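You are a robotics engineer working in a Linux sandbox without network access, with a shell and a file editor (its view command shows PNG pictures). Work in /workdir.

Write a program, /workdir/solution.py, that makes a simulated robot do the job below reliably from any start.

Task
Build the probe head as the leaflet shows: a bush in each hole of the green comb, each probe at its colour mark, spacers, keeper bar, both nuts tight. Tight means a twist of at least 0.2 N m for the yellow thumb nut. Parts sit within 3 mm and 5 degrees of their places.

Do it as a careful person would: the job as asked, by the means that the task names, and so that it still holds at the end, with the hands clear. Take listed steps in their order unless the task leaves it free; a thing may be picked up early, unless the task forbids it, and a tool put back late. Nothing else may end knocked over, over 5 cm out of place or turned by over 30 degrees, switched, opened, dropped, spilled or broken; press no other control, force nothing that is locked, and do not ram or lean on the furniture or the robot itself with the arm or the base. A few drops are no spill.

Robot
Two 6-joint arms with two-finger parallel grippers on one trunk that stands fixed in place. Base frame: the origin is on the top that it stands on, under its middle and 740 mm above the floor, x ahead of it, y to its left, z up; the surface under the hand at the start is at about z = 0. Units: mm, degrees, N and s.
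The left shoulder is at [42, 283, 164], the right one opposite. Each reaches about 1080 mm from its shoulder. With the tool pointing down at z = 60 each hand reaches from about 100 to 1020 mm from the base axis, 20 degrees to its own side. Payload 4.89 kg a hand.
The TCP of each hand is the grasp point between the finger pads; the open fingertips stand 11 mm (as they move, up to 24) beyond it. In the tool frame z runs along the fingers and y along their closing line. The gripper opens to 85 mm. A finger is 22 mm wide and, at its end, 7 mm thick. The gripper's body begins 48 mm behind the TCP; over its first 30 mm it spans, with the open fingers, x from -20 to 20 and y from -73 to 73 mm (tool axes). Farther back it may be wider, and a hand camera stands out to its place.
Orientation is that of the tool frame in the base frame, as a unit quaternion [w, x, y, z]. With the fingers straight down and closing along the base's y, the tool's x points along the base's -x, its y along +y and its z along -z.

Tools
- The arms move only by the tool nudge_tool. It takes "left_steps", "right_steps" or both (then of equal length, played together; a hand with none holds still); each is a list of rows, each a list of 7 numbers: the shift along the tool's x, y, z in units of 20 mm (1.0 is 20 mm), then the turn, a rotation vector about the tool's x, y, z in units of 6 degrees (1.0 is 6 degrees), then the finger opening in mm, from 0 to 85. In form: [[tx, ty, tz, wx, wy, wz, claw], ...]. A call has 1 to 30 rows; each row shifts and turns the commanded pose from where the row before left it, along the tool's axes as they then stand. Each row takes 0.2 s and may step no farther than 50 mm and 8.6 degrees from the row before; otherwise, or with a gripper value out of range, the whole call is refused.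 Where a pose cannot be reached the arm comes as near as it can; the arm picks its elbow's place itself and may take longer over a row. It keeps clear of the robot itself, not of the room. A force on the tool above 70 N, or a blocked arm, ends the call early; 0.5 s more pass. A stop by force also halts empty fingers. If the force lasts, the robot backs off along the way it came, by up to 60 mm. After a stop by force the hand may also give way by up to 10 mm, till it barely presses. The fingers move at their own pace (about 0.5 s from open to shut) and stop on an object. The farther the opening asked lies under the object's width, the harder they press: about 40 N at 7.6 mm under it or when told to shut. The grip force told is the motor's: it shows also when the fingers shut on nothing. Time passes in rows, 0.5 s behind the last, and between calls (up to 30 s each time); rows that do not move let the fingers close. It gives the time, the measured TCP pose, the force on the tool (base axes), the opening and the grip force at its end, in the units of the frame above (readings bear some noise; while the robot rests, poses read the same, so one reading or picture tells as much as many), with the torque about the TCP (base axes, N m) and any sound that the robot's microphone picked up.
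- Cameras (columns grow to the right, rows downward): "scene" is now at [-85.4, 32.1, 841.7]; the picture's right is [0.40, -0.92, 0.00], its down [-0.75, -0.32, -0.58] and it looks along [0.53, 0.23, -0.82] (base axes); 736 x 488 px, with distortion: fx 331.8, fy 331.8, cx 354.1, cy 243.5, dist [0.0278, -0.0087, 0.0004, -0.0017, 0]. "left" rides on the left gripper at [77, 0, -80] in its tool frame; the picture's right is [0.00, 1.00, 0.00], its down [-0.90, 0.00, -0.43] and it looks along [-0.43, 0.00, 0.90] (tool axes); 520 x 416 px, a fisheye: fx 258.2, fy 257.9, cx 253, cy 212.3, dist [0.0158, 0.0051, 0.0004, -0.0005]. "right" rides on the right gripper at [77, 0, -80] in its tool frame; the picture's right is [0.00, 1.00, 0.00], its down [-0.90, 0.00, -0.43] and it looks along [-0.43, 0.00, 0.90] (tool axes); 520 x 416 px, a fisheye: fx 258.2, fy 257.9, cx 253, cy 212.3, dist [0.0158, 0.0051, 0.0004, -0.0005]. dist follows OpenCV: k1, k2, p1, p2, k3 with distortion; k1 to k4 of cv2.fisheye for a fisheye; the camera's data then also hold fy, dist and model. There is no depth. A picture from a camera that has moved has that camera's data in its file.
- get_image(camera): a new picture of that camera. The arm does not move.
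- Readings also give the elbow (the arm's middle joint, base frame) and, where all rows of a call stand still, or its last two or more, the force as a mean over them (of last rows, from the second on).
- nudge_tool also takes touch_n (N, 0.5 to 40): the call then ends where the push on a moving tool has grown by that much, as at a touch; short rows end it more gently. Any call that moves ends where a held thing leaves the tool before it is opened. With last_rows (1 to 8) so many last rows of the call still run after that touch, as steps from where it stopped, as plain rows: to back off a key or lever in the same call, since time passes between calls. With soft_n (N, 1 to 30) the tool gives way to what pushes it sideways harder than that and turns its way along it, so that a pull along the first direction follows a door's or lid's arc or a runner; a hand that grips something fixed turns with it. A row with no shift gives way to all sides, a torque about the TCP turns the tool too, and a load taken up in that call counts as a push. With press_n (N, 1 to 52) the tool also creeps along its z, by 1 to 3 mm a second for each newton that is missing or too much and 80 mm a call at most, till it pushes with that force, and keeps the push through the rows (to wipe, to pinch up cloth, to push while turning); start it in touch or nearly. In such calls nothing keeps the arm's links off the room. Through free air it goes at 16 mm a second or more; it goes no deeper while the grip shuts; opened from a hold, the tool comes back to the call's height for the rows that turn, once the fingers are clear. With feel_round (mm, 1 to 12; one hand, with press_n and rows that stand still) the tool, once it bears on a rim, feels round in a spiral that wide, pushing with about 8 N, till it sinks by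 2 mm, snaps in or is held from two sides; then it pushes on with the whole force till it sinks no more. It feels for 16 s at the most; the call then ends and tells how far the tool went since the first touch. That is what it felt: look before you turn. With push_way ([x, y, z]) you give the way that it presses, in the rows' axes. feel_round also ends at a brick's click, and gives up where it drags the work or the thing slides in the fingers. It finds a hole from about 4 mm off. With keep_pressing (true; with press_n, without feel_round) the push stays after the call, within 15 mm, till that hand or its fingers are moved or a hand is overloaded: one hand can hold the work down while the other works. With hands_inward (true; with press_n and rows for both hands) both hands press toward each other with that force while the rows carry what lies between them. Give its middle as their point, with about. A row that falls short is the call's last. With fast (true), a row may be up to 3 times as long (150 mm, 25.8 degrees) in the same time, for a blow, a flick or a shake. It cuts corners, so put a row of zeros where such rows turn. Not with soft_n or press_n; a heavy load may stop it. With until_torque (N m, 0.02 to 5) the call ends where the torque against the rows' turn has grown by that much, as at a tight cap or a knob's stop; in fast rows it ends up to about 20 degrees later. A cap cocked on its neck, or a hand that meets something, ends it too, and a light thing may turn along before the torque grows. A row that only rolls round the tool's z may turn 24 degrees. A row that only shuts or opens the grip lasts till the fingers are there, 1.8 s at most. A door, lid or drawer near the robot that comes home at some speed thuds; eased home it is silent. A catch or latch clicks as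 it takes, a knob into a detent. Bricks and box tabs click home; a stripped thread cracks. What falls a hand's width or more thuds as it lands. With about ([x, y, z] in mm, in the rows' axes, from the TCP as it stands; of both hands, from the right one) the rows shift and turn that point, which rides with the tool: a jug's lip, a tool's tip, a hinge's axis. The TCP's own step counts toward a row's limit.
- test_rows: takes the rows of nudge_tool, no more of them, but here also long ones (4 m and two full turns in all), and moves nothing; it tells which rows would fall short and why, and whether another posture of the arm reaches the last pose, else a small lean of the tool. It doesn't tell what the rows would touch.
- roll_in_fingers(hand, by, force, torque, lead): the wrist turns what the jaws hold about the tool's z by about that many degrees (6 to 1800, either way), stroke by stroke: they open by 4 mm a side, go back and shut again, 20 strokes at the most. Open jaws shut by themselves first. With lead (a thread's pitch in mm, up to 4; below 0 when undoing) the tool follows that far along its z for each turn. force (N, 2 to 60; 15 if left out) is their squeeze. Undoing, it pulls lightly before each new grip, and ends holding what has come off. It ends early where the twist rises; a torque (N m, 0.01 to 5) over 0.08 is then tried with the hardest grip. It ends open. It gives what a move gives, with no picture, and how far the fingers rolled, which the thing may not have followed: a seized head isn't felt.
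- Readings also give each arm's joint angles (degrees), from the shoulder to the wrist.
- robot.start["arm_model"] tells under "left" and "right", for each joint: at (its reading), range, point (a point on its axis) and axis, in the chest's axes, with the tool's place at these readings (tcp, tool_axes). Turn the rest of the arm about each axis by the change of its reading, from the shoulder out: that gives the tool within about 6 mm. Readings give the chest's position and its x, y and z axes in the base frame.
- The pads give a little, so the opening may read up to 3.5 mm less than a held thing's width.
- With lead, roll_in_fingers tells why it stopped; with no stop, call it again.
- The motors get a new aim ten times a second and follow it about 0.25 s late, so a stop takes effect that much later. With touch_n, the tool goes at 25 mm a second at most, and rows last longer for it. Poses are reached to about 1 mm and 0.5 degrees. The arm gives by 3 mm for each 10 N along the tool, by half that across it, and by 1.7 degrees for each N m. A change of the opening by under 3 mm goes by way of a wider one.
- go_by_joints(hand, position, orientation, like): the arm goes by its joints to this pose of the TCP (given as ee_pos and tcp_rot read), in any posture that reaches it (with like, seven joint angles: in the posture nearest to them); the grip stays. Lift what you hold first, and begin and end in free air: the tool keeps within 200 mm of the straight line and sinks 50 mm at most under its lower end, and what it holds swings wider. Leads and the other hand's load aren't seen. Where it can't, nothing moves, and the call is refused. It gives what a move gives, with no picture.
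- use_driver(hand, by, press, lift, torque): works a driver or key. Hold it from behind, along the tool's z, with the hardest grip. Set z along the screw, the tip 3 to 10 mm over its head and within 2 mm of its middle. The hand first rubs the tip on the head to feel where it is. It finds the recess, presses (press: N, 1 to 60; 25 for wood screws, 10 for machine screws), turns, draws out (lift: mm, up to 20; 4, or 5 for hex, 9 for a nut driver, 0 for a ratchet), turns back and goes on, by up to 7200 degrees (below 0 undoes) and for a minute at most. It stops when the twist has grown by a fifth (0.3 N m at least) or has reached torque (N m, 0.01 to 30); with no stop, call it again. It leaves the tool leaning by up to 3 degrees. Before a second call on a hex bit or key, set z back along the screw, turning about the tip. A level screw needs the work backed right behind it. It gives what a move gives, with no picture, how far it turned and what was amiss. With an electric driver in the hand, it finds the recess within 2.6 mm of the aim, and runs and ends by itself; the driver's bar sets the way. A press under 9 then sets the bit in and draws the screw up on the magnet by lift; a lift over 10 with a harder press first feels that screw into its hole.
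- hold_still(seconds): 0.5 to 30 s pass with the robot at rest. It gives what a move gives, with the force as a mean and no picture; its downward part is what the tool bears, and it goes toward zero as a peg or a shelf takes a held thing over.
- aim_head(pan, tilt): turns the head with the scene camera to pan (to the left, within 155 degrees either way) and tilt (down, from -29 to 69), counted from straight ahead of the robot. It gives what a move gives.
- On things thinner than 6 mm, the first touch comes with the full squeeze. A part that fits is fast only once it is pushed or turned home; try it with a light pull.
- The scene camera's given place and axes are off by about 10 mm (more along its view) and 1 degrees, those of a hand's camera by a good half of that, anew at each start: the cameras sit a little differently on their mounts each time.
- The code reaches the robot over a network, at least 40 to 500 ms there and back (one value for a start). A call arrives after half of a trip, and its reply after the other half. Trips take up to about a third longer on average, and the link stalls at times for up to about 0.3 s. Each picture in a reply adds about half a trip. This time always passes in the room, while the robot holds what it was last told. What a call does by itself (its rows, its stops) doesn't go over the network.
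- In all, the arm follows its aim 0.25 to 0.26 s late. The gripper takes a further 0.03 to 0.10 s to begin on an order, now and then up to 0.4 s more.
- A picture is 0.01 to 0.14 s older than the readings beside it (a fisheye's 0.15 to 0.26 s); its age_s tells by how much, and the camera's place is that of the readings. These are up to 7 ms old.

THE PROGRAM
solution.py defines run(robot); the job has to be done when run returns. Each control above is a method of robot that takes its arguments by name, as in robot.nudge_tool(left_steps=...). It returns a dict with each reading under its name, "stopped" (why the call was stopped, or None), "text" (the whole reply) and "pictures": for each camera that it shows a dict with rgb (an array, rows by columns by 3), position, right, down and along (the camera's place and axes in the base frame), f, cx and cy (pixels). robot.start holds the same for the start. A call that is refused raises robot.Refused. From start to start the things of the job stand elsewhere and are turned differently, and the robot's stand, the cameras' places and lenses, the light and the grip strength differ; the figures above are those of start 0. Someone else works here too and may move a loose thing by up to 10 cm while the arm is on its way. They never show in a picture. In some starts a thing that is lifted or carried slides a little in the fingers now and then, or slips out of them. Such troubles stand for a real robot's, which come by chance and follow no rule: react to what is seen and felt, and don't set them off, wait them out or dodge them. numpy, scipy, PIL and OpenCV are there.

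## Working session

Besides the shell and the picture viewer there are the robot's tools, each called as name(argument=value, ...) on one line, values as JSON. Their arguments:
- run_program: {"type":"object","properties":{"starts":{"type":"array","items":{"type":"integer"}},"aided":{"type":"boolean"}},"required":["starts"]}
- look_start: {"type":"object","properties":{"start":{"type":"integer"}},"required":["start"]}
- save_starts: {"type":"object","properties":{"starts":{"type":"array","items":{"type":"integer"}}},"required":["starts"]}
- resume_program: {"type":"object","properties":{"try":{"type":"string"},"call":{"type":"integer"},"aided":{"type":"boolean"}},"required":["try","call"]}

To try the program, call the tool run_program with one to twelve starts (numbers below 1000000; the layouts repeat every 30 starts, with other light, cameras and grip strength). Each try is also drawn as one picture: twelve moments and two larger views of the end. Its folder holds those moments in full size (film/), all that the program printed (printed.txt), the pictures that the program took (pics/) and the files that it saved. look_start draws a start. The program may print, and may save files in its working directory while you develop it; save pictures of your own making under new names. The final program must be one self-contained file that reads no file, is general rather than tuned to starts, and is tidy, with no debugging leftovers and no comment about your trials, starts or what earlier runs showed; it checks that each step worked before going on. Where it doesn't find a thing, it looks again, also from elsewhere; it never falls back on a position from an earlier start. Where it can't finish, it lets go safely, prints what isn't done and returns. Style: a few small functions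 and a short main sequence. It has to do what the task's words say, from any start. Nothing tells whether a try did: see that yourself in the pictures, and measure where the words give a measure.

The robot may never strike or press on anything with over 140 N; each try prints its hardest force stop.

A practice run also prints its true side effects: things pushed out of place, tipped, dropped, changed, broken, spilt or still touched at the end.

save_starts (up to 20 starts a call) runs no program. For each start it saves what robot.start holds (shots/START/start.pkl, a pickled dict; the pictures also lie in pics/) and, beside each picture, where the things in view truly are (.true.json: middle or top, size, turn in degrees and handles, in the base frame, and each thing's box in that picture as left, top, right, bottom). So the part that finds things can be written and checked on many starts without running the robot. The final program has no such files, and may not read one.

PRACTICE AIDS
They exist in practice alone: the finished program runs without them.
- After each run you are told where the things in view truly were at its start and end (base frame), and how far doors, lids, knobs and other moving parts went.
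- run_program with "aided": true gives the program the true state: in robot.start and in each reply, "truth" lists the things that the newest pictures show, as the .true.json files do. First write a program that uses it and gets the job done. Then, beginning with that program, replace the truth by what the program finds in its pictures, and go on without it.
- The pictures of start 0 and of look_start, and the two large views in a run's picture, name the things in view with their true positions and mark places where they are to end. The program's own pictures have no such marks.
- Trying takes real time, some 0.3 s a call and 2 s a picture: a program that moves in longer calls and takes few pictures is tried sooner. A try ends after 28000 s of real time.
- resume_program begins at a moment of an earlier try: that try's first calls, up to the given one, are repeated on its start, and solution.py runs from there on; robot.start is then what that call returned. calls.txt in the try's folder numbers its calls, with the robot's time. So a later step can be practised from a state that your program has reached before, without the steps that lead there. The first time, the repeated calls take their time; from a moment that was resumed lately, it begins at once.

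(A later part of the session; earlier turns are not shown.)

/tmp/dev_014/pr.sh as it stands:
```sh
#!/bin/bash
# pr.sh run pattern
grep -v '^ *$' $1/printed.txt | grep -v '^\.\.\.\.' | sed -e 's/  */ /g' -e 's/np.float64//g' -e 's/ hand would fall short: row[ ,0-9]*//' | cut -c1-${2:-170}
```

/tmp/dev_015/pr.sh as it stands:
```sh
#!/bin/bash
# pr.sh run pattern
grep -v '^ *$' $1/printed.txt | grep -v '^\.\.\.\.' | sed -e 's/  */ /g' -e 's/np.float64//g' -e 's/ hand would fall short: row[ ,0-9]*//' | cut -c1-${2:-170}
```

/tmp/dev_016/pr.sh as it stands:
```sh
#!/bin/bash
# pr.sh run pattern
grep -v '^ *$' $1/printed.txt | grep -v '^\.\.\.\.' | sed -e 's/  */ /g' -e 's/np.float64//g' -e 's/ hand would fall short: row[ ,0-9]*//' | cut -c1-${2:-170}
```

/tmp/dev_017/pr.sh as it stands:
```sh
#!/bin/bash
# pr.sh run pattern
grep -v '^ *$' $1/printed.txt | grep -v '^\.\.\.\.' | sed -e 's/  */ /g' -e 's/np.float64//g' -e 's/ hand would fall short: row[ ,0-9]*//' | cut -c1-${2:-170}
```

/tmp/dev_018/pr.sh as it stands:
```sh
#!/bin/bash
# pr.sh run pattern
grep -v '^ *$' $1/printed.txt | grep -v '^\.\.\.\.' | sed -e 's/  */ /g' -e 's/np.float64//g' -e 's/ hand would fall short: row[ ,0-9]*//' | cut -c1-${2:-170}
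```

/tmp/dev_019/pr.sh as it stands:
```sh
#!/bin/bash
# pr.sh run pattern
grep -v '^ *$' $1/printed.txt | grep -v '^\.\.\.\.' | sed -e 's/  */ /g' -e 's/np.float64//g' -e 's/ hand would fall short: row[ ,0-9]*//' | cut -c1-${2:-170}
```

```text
truly, at the end (base frame, mm): green probe comb middle [290.0, 170.0, 49.0], turned 178.0 degrees; insulating bush middle [343.0, 168.0, 47.0], turned -148.0 degrees; red contact probe middle [380.0, 167.0, 62.0], turned -138.0 degrees; insulating bush middle [379.0, 167.0, 47.0], turned -159.0 degrees; black contact probe middle [272.0, 170.0, 62.0], turned -124.0 degrees; insulating bush middle [236.0, 172.0, 47.0], turned -174.0 degrees; red contact probe middle [236.0, 172.0, 62.0], turned -129.0 degrees; insulating bush middle [272.0, 170.0, 47.0], turned -70.0 degrees; black contact probe middle [343.0, 168.0, 62.0], turned -130.0 degrees; red contact probe middle [307.0, 170.0, 62.0], turned -129.0 degrees; insulating bush middle [307.0, 170.0, 47.0], turned 20.0 degrees; black contact probe middle [201.0, 174.0, 62.0], turned -126.0 degrees; keeper bar middle [290.0, 170.0, 84.0], turned 178.0 degrees; steel spacer middle [418.0, 165.0, 68.0], turned -24.0 degrees; yellow thumb nut middle [162.0, 175.0, 96.0], turned -135.0 degrees; yellow thumb nut middle [418.0, 166.0, 96.0], turned 106.0 degrees
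again, or is held from two sides; the commanded pose is now the measured one
   #552 1165s ['screw_down'] roll_ z 123.0 [ 0.4 -0.2 -0.6] fingers rolled: 980.0 | strokes: 6
   #553 1234s ['screw_down'] roll_ z 120.8 [ 0.3 -0.3 -0.3] fingers rolled: 1080.0 | strokes: 7
   #554 1257s ['screw_down'] roll_ z 120.3 [0.5 0.3 1. ] fingers rolled: 124.0 | strokes: 3 | stopped: the twist at the wrist rose to the torque asked for
#554 1257s screw_down ('[161.7 174.6 120.8] yaw 22 p 0.9 l 0.1', [-128, 128]) 
#557 1260s inspect nut [162.8 174.6  86.8] t0 s0.65 
The probe head is built.
#559 1266s cpu 150
.........................................................................................................................................................................................................................................................................................................................................................................................................................................................................................................................................................................................................................................................................................................................................................................................................................................................................................................................................................................................................................................................................................................................................................................................................................................................................................................................................................................................................................................................................................................................................................................................................................................................................................................................................................................................................................................................................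...................................................................................................

start 137: the program ran to its end; ended at 1360 s after 667 calls; force stops 0; side effects: none; picture: runs/019_start137/film.png
truly, at the start (base frame, mm): green probe comb middle [263.0, 179.0, 49.0], turned -170.0 degrees; insulating bush middle [368.0, 575.0, 29.0], turned -90.0 degrees; red contact probe middle [368.0, -5.0, 50.0], turned -90.0 degrees; insulating bush middle [368.0, 515.0, 29.0], turned -90.0 degrees; black contact probe middle [428.0, -5.0, 50.0], turned -90.0 degrees; insulating bush middle [368.0, 455.0, 29.0], turned -90.0 degrees; red contact probe middle [368.0, -65.0, 50.0], turned -90.0 degrees; insulating bush middle [467.0, 570.0, 19.0], turned 141.0 degrees; black contact probe middle [428.0, -65.0, 50.0], turned -90.0 degrees; insulating bush middle [469.0, 498.0, 19.0], turned 102.0 degrees; red contact probe middle [368.0, -125.0, 50.0], turned -90.0 degrees; insulating bush middle [486.0, 418.0, 19.0], turned 59.0 degrees; black contact probe middle [428.0, -125.0, 50.0], turned -90.0 degrees; keeper bar middle [298.0, 555.0, 22.0], turned -90.0 degrees; steel spacer middle [260.0, 35.0, 20.0], turned -130.0 degrees; steel spacer middle [120.0, -19.0, 12.0], turned -3.0 degrees
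truly, at the end (base frame, mm): green probe comb middle [263.0, 178.0, 49.0], turned -170.0 degrees; red contact probe middle [280.0, 181.0, 62.0], turned -123.0 degrees; black contact probe middle [246.0, 175.0, 62.0], turned -108.0 degrees; red contact probe middle [351.0, 194.0, 62.0], turned -108.0 degrees; black contact probe middle [317.0, 186.0, 62.0], turned -110.0 degrees; red contact probe middle [209.0, 170.0, 62.0], turned -94.0 degrees; black contact probe middle [174.0, 162.0, 62.0], turned -107.0 degrees; keeper bar middle [262.0, 178.0, 84.0], turned -170.0 degrees; yellow thumb nut middle [137.0, 156.0, 96.0], turned 160.0 degrees; yellow thumb nut middle [389.0, 200.0, 96.0], turned -174.0 degrees; teal t-shirt middle [330.0, -478.0, 48.0], its own corners (two of the hem, then the upper outer ends) [[339.0, -572.0, 7.0], [312.0, -468.0, 6.0], [460.0, -559.0, 16.0], [271.0, -547.0, 5.0]], the middle of its top edge [363.0, -368.0, 9.0], 12% lying open; laundry bin middle [353.0, -470.0, 45.0], turned 0.0 degrees; probe kit board middle [358.0, -105.0, 27.0], turned -90.0 degrees
in, or is held from two sides; the commanded pose is now the measured one
   #660 1256s ['screw_down'] roll_ z 120.2 [-0.1 -1.3 -0.3] fingers rolled: 990.0 | strokes: 7
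   #661 1324s ['screw_down'] roll_ z 115.9 [-0.7  0.3  0.9] fingers rolled: 1080.0 | strokes: 7
   #662 1351s ['screw_down'] roll_ z 116.2 [-0.6 -0.7 -0.5] fingers rolled: 60.0 | strokes: 3 | stopped: the twist at the wrist rose to the torque asked for
#662 1351s screw_down ('[136.9 156.4 116.1] yaw 1 p -0.7 l -0.1', [-128, 128]) 
#665 1354s inspect nut [137.2 155.3  87.5] t0 s0.64 
The probe head is built.
#667 1360s cpu 175
............................................................................................................................................................................................................................................................................................................................................................................................................................................................................................................................................................................................................................................................................................................................................................................................................................................................................................................................................................................................................................................................................................................................................................................................................................................................................................................................................................................................................................................................................................................................................................................................................................................................................................................................................................................................................................................................................................................................................................................

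start 139: the program ran to its end; ended at 1264 s after 616 calls; force stops 0; side effects: none; picture: runs/019_start139/film.png
truly, at the start (base frame, mm): green probe comb middle [198.0, 168.0, 49.0], turned -145.0 degrees; insulating bush middle [367.0, 563.0, 27.0], turned -176.0 degrees; red contact probe middle [368.0, -55.0, 50.0], turned -90.0 degrees; insulating bush middle [368.0, 465.0, 29.0], turned -90.0 degrees; black contact probe middle [428.0, -55.0, 50.0], turned -90.0 degrees; insulating bush middle [356.0, 335.0, 19.0], turned 82.0 degrees; red contact probe middle [368.0, -115.0, 50.0], turned -90.0 degrees; insulating bush middle [489.0, 550.0, 19.0], turned 152.0 degrees; black contact probe middle [428.0, -115.0, 50.0], turned -90.0 degrees; insulating bush middle [462.0, 461.0, 29.0], turned -60.0 degrees; red contact probe middle [368.0, -175.0, 50.0], turned -90.0 degrees; insulating bush middle [472.0, 343.0, 13.0], turned 48.0 degrees; black contact probe middle [428.0, -175.0, 50.0], turned -90.0 degrees; keeper bar middle [298.0, 505.0, 22.0], turned -90.0 degrees; steel spacer middle [222.0, -79.0, 12.0], turned 47.0 degrees; steel spacer middle [317.0, -106.0, 20.0], turned 35.0 degrees
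truly, at the end (base frame, mm): green probe comb middle [197.0, 170.0, 49.0], turned -146.0 degrees; red contact probe middle [153.0, 139.0, 62.0], turned -91.0 degrees; black contact probe middle [183.0, 160.0, 62.0], turned -92.0 degrees; red contact probe middle [212.0, 180.0, 62.0], turned -75.0 degrees; black contact probe middle [242.0, 200.0, 62.0], turned -78.0 degrees; black contact probe middle [123.0, 120.0, 62.0], turned -75.0 degrees; keeper bar middle [198.0, 170.0, 84.0], turned -146.0 degrees; yellow thumb nut middle [91.0, 98.0, 96.0], turned -142.0 degrees; yellow thumb nut middle [303.0, 242.0, 96.0], turned 109.0 degrees; teal t-shirt middle [330.0, -528.0, 48.0], its own corners (two of the hem, then the upper outer ends) [[339.0, -622.0, 7.0], [312.0, -518.0, 6.0], [460.0, -609.0, 16.0], [271.0, -597.0, 5.0]], the middle of its top edge [363.0, -418.0, 9.0], 12% lying open; laundry bin middle [353.0, -520.0, 45.0], turned 0.0 degrees; probe kit board middle [358.0, -155.0, 27.0], turned -90.0 degrees; probe head leaflet middle [583.0, -66.0, 133.0], turned -92.0 degrees
again, or is held from two sides; the commanded pose is now the measured one
   #608 1168s ['screw_down'] roll_ z 119.5 [-0.1  0.3  0. ] fingers rolled: 1150.0 | strokes: 7
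   #609 1236s ['screw_down'] roll_ z 115.7 [ 0.6 -0.2 -0.3] fingers rolled: 1012.0 | strokes: 7
   #610 1248s ['screw_down'] roll_ z 115.7 [0.5 0.7 0.6] fingers rolled: 10.0 | strokes: 2 | stopped: the twist at the wrist rose to the torque asked for
#610 1248s screw_down ('[ 91.1  97.5 116.6] yaw -163 p 0.7 l -0.5', [-128, 128]) 
#613 1251s inspect nut [90.4 97.1 87.2] t0 s0.73 
The probe head is built.
#616 1264s cpu 137
............................................................................................................................................................................................................................................................................................................................................................................................................................................................................................................................................................................................................................................................................................................................................................................................................................................................................................................................................................................................................................................................................................................................................................................................................................................................................................................................................................................................................................................................................................................................................................................................................................................................................................................................................................................................................................................................................................................................................................................
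```

```bash
cd /workdir; ls dev; wc -l dev/*.py solution.py; dev/pr.sh runs/019_start121 200 | grep -v "test \[" | grep -v look_at_held | grep -v look_closely | tail -80
```

```text
ba.py
base0.py
build.sh
cam.py
combfit.py
crop.py
data1.py
ed.py
exp.py
f.sh
mont.py
mounts.pkl
off.py
only.py
ortho.py
p1_geom.py
p2_shapes.py
p3_sight.py
p4_arm.py
p5_bench.py
p6_job.py
pr.sh
st.py
state.py
t_cal.py
t_survey.py
tail.py
    34 dev/ba.py
    54 dev/base0.py
    23 dev/cam.py
    54 dev/combfit.py
    12 dev/crop.py
   106 dev/data1.py
     4 dev/ed.py
    11 dev/exp.py
    14 dev/mont.py
   131 dev/off.py
     2 dev/only.py
    17 dev/ortho.py
    76 dev/p1_geom.py
   224 dev/p2_shapes.py
   367 dev/p3_sight.py
   152 dev/p4_arm.py
   246 dev/p5_bench.py
   456 dev/p6_job.py
     1 dev/st.py
     5 dev/state.py
    14 dev/t_cal.py
    24 dev/t_survey.py
    88 dev/tail.py
  1609 solution.py
  3724 total
#423 673s pick ('right', 'spacer [ 244.5 -128.6 8.8] t0 s0.62', '[ 244.5 -128.6 42.8] yaw 35 p 0.0 l 0.0')
#431 684s pick ('held [ 0.4 -0. 32.4] r [ 0. -0.1 0. ] s0.00', 18.0) 
#439 696s aim ('[117.7 83.9 135.3] yaw -8 p 0.1 l -0.2', '[243.2 65.8 -0. ] t0 s0.50') 
 #440 698s ['insert'] nudge z 130.8 [-0.2 0.6 -0.1] stopped in row 5 (right hand): TOUCH
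 #441 704s ['insert'] nudge z 89.4 [-0.6 0.3 0.6] the right tool went since the first touch: [0.1, 0.5, -32.3] | stopped in row 5 (right hand): it sank and bears again, or is held from two sides; the 
#444 706s inspect spacer [116.7 84.6 56. ] t0 s0.44 
#444 706s add =========== spacer 128
#444 706s examine 
#446 706s pick ('right', 'spacer [108.1 -50.6 0.4] t0 s0.59', '[108.1 -50.6 34.4] yaw 115 p 0.0 l 0.0')
#455 721s pick ('held [ 0.2 0. 32.9] r [ 0. -0.4 0. ] s0.00', 18.2) 
#461 732s aim ('[370.6 48. 135.8] yaw -8 p -0.3 l -0.0', '[243.4 66.7 -0. ] t0 s0.60') 
 #463 736s ['insert'] nudge z 121.3 [ 0. -0.3 0. ] stopped in row 3 (right hand): TOUCH
 #464 741s ['insert'] nudge z 89.1 [-0.7 -0.2 1. ] the right tool went since the first touch: [1.0, -0.1, -32.1] | stopped in row 5 (right hand): it sank and bears again, or is held from two sides; th
#467 744s inspect spacer [369.9 48.5 56.5] t0 s0.47 
#467 744s add =========== keeper bar 0
#469 749s examine 
#472 749s pick ('left', 'keeper bar [247.8 454.6 19. ] t2 s0.87', '[248. 492.6 47. ] yaw -90 p 20.0 l 0.0')
#482 769s pick ('held [-26.7 -0. 40.9] r [ 0. 20. 0.] s0.00', 30.1) 
Trying again: the left hand finds no clear way.
Trying again: the left hand finds no clear way.
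#482 769s put_down (23, array([290., 180., 0.]), (1.0))
Trying again: the left hand finds no clear way.
#482 769s put_down (22, array([290., 180., 0.]), (1.0))
Trying again: the left hand finds no clear way.
#482 769s put_down (22, array([290., 180., 0.]), (1.0))
Trying again: the left hand finds no clear way.
#482 769s put_down (22, array([290., 180., 0.]), (1.0))
Trying again: the left hand finds no clear way.
#482 769s put_down (22, array([290., 180., 0.]), (1.0))
Trying again: the left hand finds no clear way.
#482 769s put_down (22, array([290., 180., 0.]), (1.0))
Trying again: the left hand finds no clear way.
#482 769s put_down (22, array([290., 180., 0.]), (1.0))
Trying again: the left hand finds no clear way.
#482 769s put_down (22, array([290., 180., 0.]), (1.0))
Trying again: the left hand finds no clear way.
#482 769s put_down (22, array([290., 180., 0.]), (1.0))
Trying again: the left hand finds no clear way.
#482 769s put_down (22, array([290., 180., 0.]), (1.0))
Trying again: the left hand finds no clear way.
#482 769s put_down (22, array([290., 180., 0.]), (1.0))
Trying again: the left hand finds no clear way.
#482 769s put_down (22, array([290., 180., 0.]), (1.0))
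Trying again: the left hand finds no clear way.
#482 769s put_down (22, array([290., 180., 0.]), (1.0))
Trying again: the left hand finds no clear way.
#482 769s put_down (22, array([290., 180., 0.]), (1.0))
Trying again: the left hand finds no clear way.
#482 769s put_down (22, array([290., 180., 0.]), (1.0))
Trying again: the left hand finds no clear way.
#482 769s put_down (22, array([290., 180., 0.]), (1.0))
Trying again: the left hand finds no clear way.
#482 769s put_down (22, array([290., 180., 0.]), (1.0))
Trying again: the left hand finds no clear way.
#482 769s put_down (22, array([290., 180., 0.]), (1.0))
Trying again: the left hand finds no clear way.
#482 769s put_down (22, array([290., 180., 0.]), (1.0))
Trying again: the left hand finds no clear way.
#482 769s put_down (22, array([290., 180., 0.]), (1.0))
Trying again: the left hand finds no clear way.
#482 769s put_down (22, array([290., 180., 0.]), (1.0))
Trying again: the left hand finds no clear way.
#482 769s put_down (22, array([290., 180., 0.]), (1.0))
Trying again: the left hand finds no clear way.
#482 769s put_down (22, array([290., 180., 0.]), (1.0))
Trying again: the left hand finds no clear way.
#482 769s put_down (22, array([290., 180., 0.]), (1.0))
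Trying again: the left hand finds no clear way.
#482 769s put_down (22, array([290., 180., 0.]), (1.0))
Trying again: the left hand finds no clear way.
#482 769s put_down (22, array([290., 180., 0.]), (1.0))
Trying again: the left hand finds no clear way.
#482 769s put_down (22, array([290., 180., 0.]), (1.0))
Trying again: the left hand finds no clear way.
#482 769s put_down (22, array([290., 180., 0.]), (1.0))
Trying again: the left hand finds no clear way.
Not done: the keeper bar could not be fitted. Still to be fitted: keeper bar, nut, nut.
#482 769s put_down (22, array([290., 180., 0.]), (1.0))
 #483 800s [] nudge z 46.7 [ 0.3 0.6 -0.6] stopped in row 5 (left hand): TOUCH
#487 812s cpu 186
```

```bash
cd /workdir; cat dev/p5_bench.py
```

```text
# ---------------------------------------------------------------- the bench, and ways to hold its parts

WITHIN_REACH = ((0, -480), (520, 480))
SIDES = {"left": ((-150, 330), (150, 790)), "right": ((-340, -230), (80, 190))}
WIDER_SIDES = {"left": ((-450, 180), (150, 880)), "right": ((-450, -300), (90, 400))}
WHOLE_BENCH = ((-450, -300), (150, 880))
FLOORS = (0, 8, 16, 26, 38, 55)
ROOM = 13


def inside(point, area):
    return (point[:2] > area[0]).all() and (point[:2] < area[1]).all()


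def camera_over(arm, point, height, turn=0):
    """Tool poses that put the camera straight over the point."""
    heading = arm.heading(point) + turn
    tools = [tool_pose((*point[:2], height), heading + yaw, pitch) @ frame(-CAMERA[:3, 3])
             for yaw in (0, 40, -40, 80, -80) for pitch in (-7, -30)]
    return sorted(tools, key=lambda tool: arm.effort(tool) + abs(wrap(attitude(tool)[0] - heading)) / 3)


def pinch(pitch, depth, width=0, inward=11):
    """The point of the pads (tool frame) that is depth above the fingers' lowest corner and well inside them."""
    sin, cos = abs(np.sin(np.radians(pitch))), np.cos(np.radians(pitch))
    inward = min(inward, depth / (2 * sin + 1e-9))
    return np.array([np.sign(pitch) * (11 - inward), 0, fingertip(width) - (depth - inward * sin) / cos])


class Grasp:
    """A way to hold a part: the fingers, turned so, close on a point of it, which lies at the pinch of the pads."""

    def __init__(self, part, point, width, turn, pinch, room=ROOM, cost=0):
        self.part, self.width, self.opening, self.cost = part, width, min(85, width + room), cost
        self.tool = tool_pose((part.pose @ (*point, 1))[:3], *turn) @ frame(-pinch)

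    def follow(self, part):
        self.part, self.tool = part, part.pose @ inv(self.part.pose) @ self.tool

    def held(self, tool):
        """The part in the tool frame, once the fingers have closed on it at this pose."""
        pose = inv(tool) @ self.part.pose
        if abs(pose[1, 2]) < 0.85:
            pose = frame(pose[:3, 3] * (1, 0, 1), (0, bearing((pose[2, 2], pose[0, 2])), 0))
        return Thing(self.part.kind.shape, pose, self.part.kind)


def yaws_across(part):
    """The yaws at which the fingers close square to a round part's axis."""
    axis = part.pose[:3, 2]
    return [yaw for yaw in bearing(axis) + np.arange(0, 360, 15) if abs(axis[:2] @ along(yaw + 90)) < 0.1]


def firm_grasps(part):
    """Grasps that keep the part true and its foot free."""
    kind, upward, pitches = part.kind, part.pose[2, 2], range(-60, 41, 10)
    if kind is BAR:
        return [Grasp(part, (x, 0, kind.grip), kind.width, (bearing(part.pose[:, 0]) + turn, pitch), pinch(pitch, 3.4),
                      cost=0.7 * abs(x)) for x in (0, -36, 36, -72, 72) for turn in (0, 180) for pitch in range(-30, 31, 10)
                if abs(part.pose[2, 1]) < 0.2]
    if upward < -0.7 and kind.shank:
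        width, turned = (kind.width, 0) if kind is NUT else (kind.foot_width, 90)
        return [Grasp(part, (0, 0, 8), width, (yaw, pitch), pinch(pitch - turned, 6))
                for yaw in yaws_across(part) for pitch in (30, 40)]
    ends = [part] if kind.shank or upward > 0.7 else [part, part.at(part.pose @ frame((0, 0, kind.length), (0, 180, 0)))]
    depth = min(7, kind.grip - kind.shank - 2 if upward > 0.7 else kind.width / 2 - 3)
    return [Grasp(end, (0, 0, kind.grip), kind.width, (yaw, pitch), pinch(pitch, depth))
            for end in ends for yaw in yaws_across(part) for pitch in pitches]


def tight_grasps(part):
    """Grasps that only serve to get a part out of a tight spot: shallow, at the pads' edge, leaning, or from end to end."""
    kind, axis = part.kind, part.pose[:3, 2]
    if kind is BAR:
        roll, yaws = abs(part.pose[2, 1]), bearing(part.pose[:, 0]) + np.array([0, 180])
        holds = [((x, 0, 6) - 9 * roll * part.pose[2, :3], kind.width, yaws, (0, -15, 15) if roll > 0.2 else [0])
                 for x in range(-108, 109, 36)]
    elif abs(axis[2]) < 0.4:
        holds = [((x, 0, kind.grip), kind.width, yaws_across(part), (0, -15, 15)) for x in (0, -4.5)]
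        holds.append(((0, 0, kind.length / 2), kind.length, bearing(axis) + np.array([90, -90]), [0]))
    elif axis[2] < 0 and kind.shank > 9:
        holds = [((0, 0, 6), kind.foot_width, yaws_across(part), [0])]
    else:
        holds = [((0, 0, kind.grip), kind.width, yaws_across(part), [0])]
    return [Grasp(part, point, width, (yaw, pitch, lean), pinch(pitch, depth, width, inward),
                  ROOM if width > kind.width else 8, abs(point[0]) * (0.3 if kind is BAR else 12) - 12 * depth - 3 * inward)
            for point, width, yaws, leans in holds for yaw in yaws for pitch in (-45, -30, -15, -2, 2, 15, 30)
            for lean in leans for depth in (5.5, 4, 2.5) for inward in (11, 6, 2.5)]


class Bench:
    """What has been seen on the bench."""

    def __init__(self):
        self.comb, self.racks, self.parts, self.tried_tools = None, {}, [], []

    @property
    def things(self):
        return [thing for thing in (self.comb, MAST, *self.racks.values(), *self.parts) if thing]

    def gap(self, points):
        """Distance of each point from the nearest thing."""
        return np.min([thing.gap(points) for thing in self.things], axis=0)

    def area(self, corners):
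        """An area whose corners are given from the probe rack."""
        return self.racks[PROBE_RACK].pose[:2, 3] + corners

    def area_round(self, spot):
        corner, far_corner = self.area(WHOLE_BENCH)
        return np.clip(spot[:2], corner + (190, 170), far_corner - (190, 170)) + ((-190, -170), (190, 170))

    def elbow_room(self, arm, tool):
        """How far each of the arm's joints stays from the bench and from everything on it."""
        housings = arm.joints(tool)[0]
        return np.minimum(housings[:, 2] - 8, self.gap(housings))

    def is_clear(self, arm, tool, opening, enough=99):
        """Whether the arm reaches this pose and keeps off everything there; a plan has to leave more room than a move."""
        hand = apply(raised(tool, 2), hand_skin(round(opening)))
        room, low, shoulder = 2 if arm.held else 3.4, hand[hand[:, 2] < 110], arm.shoulder(tool)
        if hand[:, 2].min() < room or arm.effort(tool) == np.inf or shoulder.gap(hand).min() < 5 * room - 10:
            return False
        if (self.elbow_room(arm, tool) < np.minimum(50 + 4 * room, enough)).any():
            return False
        for thing in self.things:
            if thing.gap(hand if thing.shape in (PROBE_RACK, MAST.shape) else low).min(initial=99) < room:
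                return False
        studs = self.comb and apply(self.comb.pose, np.array([(x, 0, 160) for x in STUDS]))
        return not self.comb or shoulder.gap(studs).min() > min(room, arm.shoulder(arm.pose).gap(studs).min() - 2)

    def is_free(self, arm, start, stops, opening, held):
        """Whether the way through the stops is clear; from a tight spot the hand has to get out at once, the joints in time."""
        has_left, enough = False, self.elbow_room(arm, start) - 3
        for index, tool in enumerate(arm.path(stops)):
            load = apply(tool, held.skin(20)) if held else None
            if held and arm.shoulder(tool).gap(load).min() < (3 if arm.held else 10):
                return False
            is_clear = self.is_clear(arm, tool, opening, enough) and not (held and self.gap(load).min() < 5)
            is_leaving = index < 4 and not has_left and tool[2, 3] > TRAVEL_HEIGHT - 30
            if not is_clear and not (is_leaving and (self.elbow_room(arm, tool) > enough.clip(None, 55)).all()):
                return False
            has_left = is_clear
        return has_left

    def route(self, arm, stops, opening=85, held=None):
        """Targets that take the arm to each stop in turn, to the last one with the held part; None if there is no way."""
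        targets = [arm.pose]
        for stop in stops:
            tilts = (1,) if min(targets[-1][2, 2], stop[2, 2], key=abs) < -0.85 else (1, 0.3)
            legs = (arm.leg(targets[-1], stop, tilt, lift, radii) for lift in (TRAVEL_HEIGHT, 60, 35, 0) for tilt in tilts
                    for radii in ((0, 999), (0, 780), (0, 480), (440, 999), (440, 440), (0, 360), (520, 999)))
            leg = first(legs, lambda leg: self.is_free(arm, targets[-1], leg[:-1], opening, held if stop is stops[-1] else None))
            if leg is None or not arm.can_follow(targets + leg):
                return None
            targets += leg
        return targets[1:]

    def route_to_any(self, arm, tools):
        """The route to the first of the poses that the hand can get to as it is, or None."""
        opening = arm.opening or arm.width
        return first((self.route(arm, [tool], opening, arm.held) for tool in tools if self.is_clear(arm, tool, opening)), bool)

    def placings(self, arm, held, goal, opening, seating):
        """Clear tool poses that bring the held part to the goal, turned any way round, best first."""
        def cost(turn):
            lie = (tools[turn] @ held.pose)[:2, 2] @ along(arm.heading(goal[:3, 3]))
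            return arm.effort(tools[turn]) + 40 * seating * abs(along(turn)[1]) + 25 * lie

        goal = min(goal, goal @ flat(0, 0, 180), key=lambda pose: (pose @ inv(held.pose))[2, 2])
        pivot, tool = frame((goal @ (0, 0, held.kind.length / 2, 1))[:3]), goal @ inv(held.pose)
        tools = {turn: pivot @ flat(0, 0, turn) @ inv(pivot) @ tool for turn in range(0, 360, 180 if held.kind is BAR else 15)}
        low, high = (-71, 45) if not seating else (-3, 3) if held.kind is NUT else (-71, 25)
        slack = 12 if arm.held else 0
        if tool[2, 2] < 0 and abs(tool[2, 1]) < 0.4 and low - slack < attitude(tool)[1] < high + slack:
            short = goal[2, 3] + seating * held.kind.shank + 2 - apply(tool, hand_skin(round(opening)))[:, 2].min()
            for turn in sorted(tools, key=cost):
                if self.is_clear(arm, raised(tools[turn], np.clip(short, 0, (10 if seating else 5) + slack / 3)), opening):
                    yield tools[turn]

    def carrying_grasp(self, arm, grasps, goals, seating):
        """The easiest of the grasps by which the arm can take the part to one of the goals, and that goal; or None."""
        def cost(grasp):
            tries = sum(norm((grasp.tool - tool)[:3] / (1, 1, 1, 20)) < 0.5 for tool in self.tried_tools)
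            return arm.effort(grasp.tool) + grasp.cost + 25 * tries

        tests = 0
        for grasp in sorted(grasps, key=cost):
            if tests > 30:
                return None
            if self.is_clear(arm, grasp.tool, grasp.opening):
                held = grasp.held(grasp.tool)
                ways = ((goal, tool) for goal in goals
                        for tool in itertools.islice(self.placings(arm, held, goal, grasp.opening, seating), 2))
                for goal, tool in itertools.islice(ways, 3):
                    tests += 1
                    if self.route(arm, [grasp.tool, tool], grasp.opening, held):
                        return grasp, goal

    def plan(self, arm, part, seat, may_move):
        """A grasp and where to take the part with it: to its seat, or else to an open place, more upright if that can be."""
        grasps, rests = firm_grasps(part), part.kind.rests
        as_it_is = min(rests, key=lambda rest: abs(rest[2, 2] - part.pose[2, 2]))
        plan = self.carrying_grasp(arm, grasps, [seat], True) if part.is_upright or part.kind is not NUT else None
        if may_move:
            for rest in [rest for rest in rests if 0.5 < rest[2, 2] - as_it_is[2, 2] < 1.5] + [as_it_is]:
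                plan = plan or self.carrying_grasp(arm, grasps, self.open_places(arm, part, rest), False)
            plan = plan or self.carrying_grasp(arm, tight_grasps(part), self.open_places(arm, part, as_it_is), False)
        return plan

    def open_places(self, arm, part, rest):
        """A few poses on the open bench for a part that is to rest in this way."""
        def is_open(pose):
            return self.gap(apply(pose, part.kind.shape.skin(15))).min() > 15

        spots = np.array([(x, y, 4) for x in range(110, 470, 20) for y in range(-400, 720, 20)], float)
        spots = spots[(np.abs(arm.reach(spots) - 460) < 180) & (norm(spots, axis=1) > 160)]
        cost = norm(spots - part.middle, axis=1) - 8 * self.gap(spots).clip(None, 75) + 4 * (400 - arm.reach(spots)).clip(0)
        yaws = range(0, 180, 15 if part.kind is BAR else 180)
        poses = (first((flat(x, y, yaw) @ rest for yaw in yaws), is_open) for x, y, _ in spots[np.argsort(cost)[:180:3]])
        return list(itertools.islice((pose for pose in poses if pose is not None), 12))

    def suits(self, pose, left, right, slack=0):
        """Whether both arms can work on a comb at this pose."""
        line = apply(pose, np.array([(x, 0, 0) for x in STUDS + HOLES]))
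        return min(left.reach(line[:2]).min() - 256, left.reach(line[2:]).min() - 275, line[:, 0].min() - 90,
                   right.reach(line).min() - 280, 870 - right.reach(line).max()) > -slack

    def comb_places(self, left, right):
        """Poses that suit both arms and that the comb can be carried to, nearest first."""
        skin, start = COMB.skin(15), self.comb.pose
        moves = np.array(list(itertools.product(range(-160, 161, 10), range(-160, 161, 10), range(-60, 61, 10))))

        def moved(move):
            return flat(*move[:2]) @ start @ flat(0, 0, move[2])

        def gap(pose, things):
            return min((thing.gap(apply(pose, skin)).min() for thing in things), default=99)

        for elbow_room in (35, 15):
            for move in moves[np.argsort(norm(moves[:, :2], axis=1) + 1.5 * np.abs(moves[:, 2]))]:
                if (self.suits(moved(move), left, right, -5) and gap(moved(move), self.racks.values()) > 12
                        and gap(moved(move), self.parts) > elbow_room
                        and all(gap(raised(moved(move * share), 12), self.things[1:]) > 3 for share in (0.25, 0.5, 0.75))):
                    yield moved(move)
```

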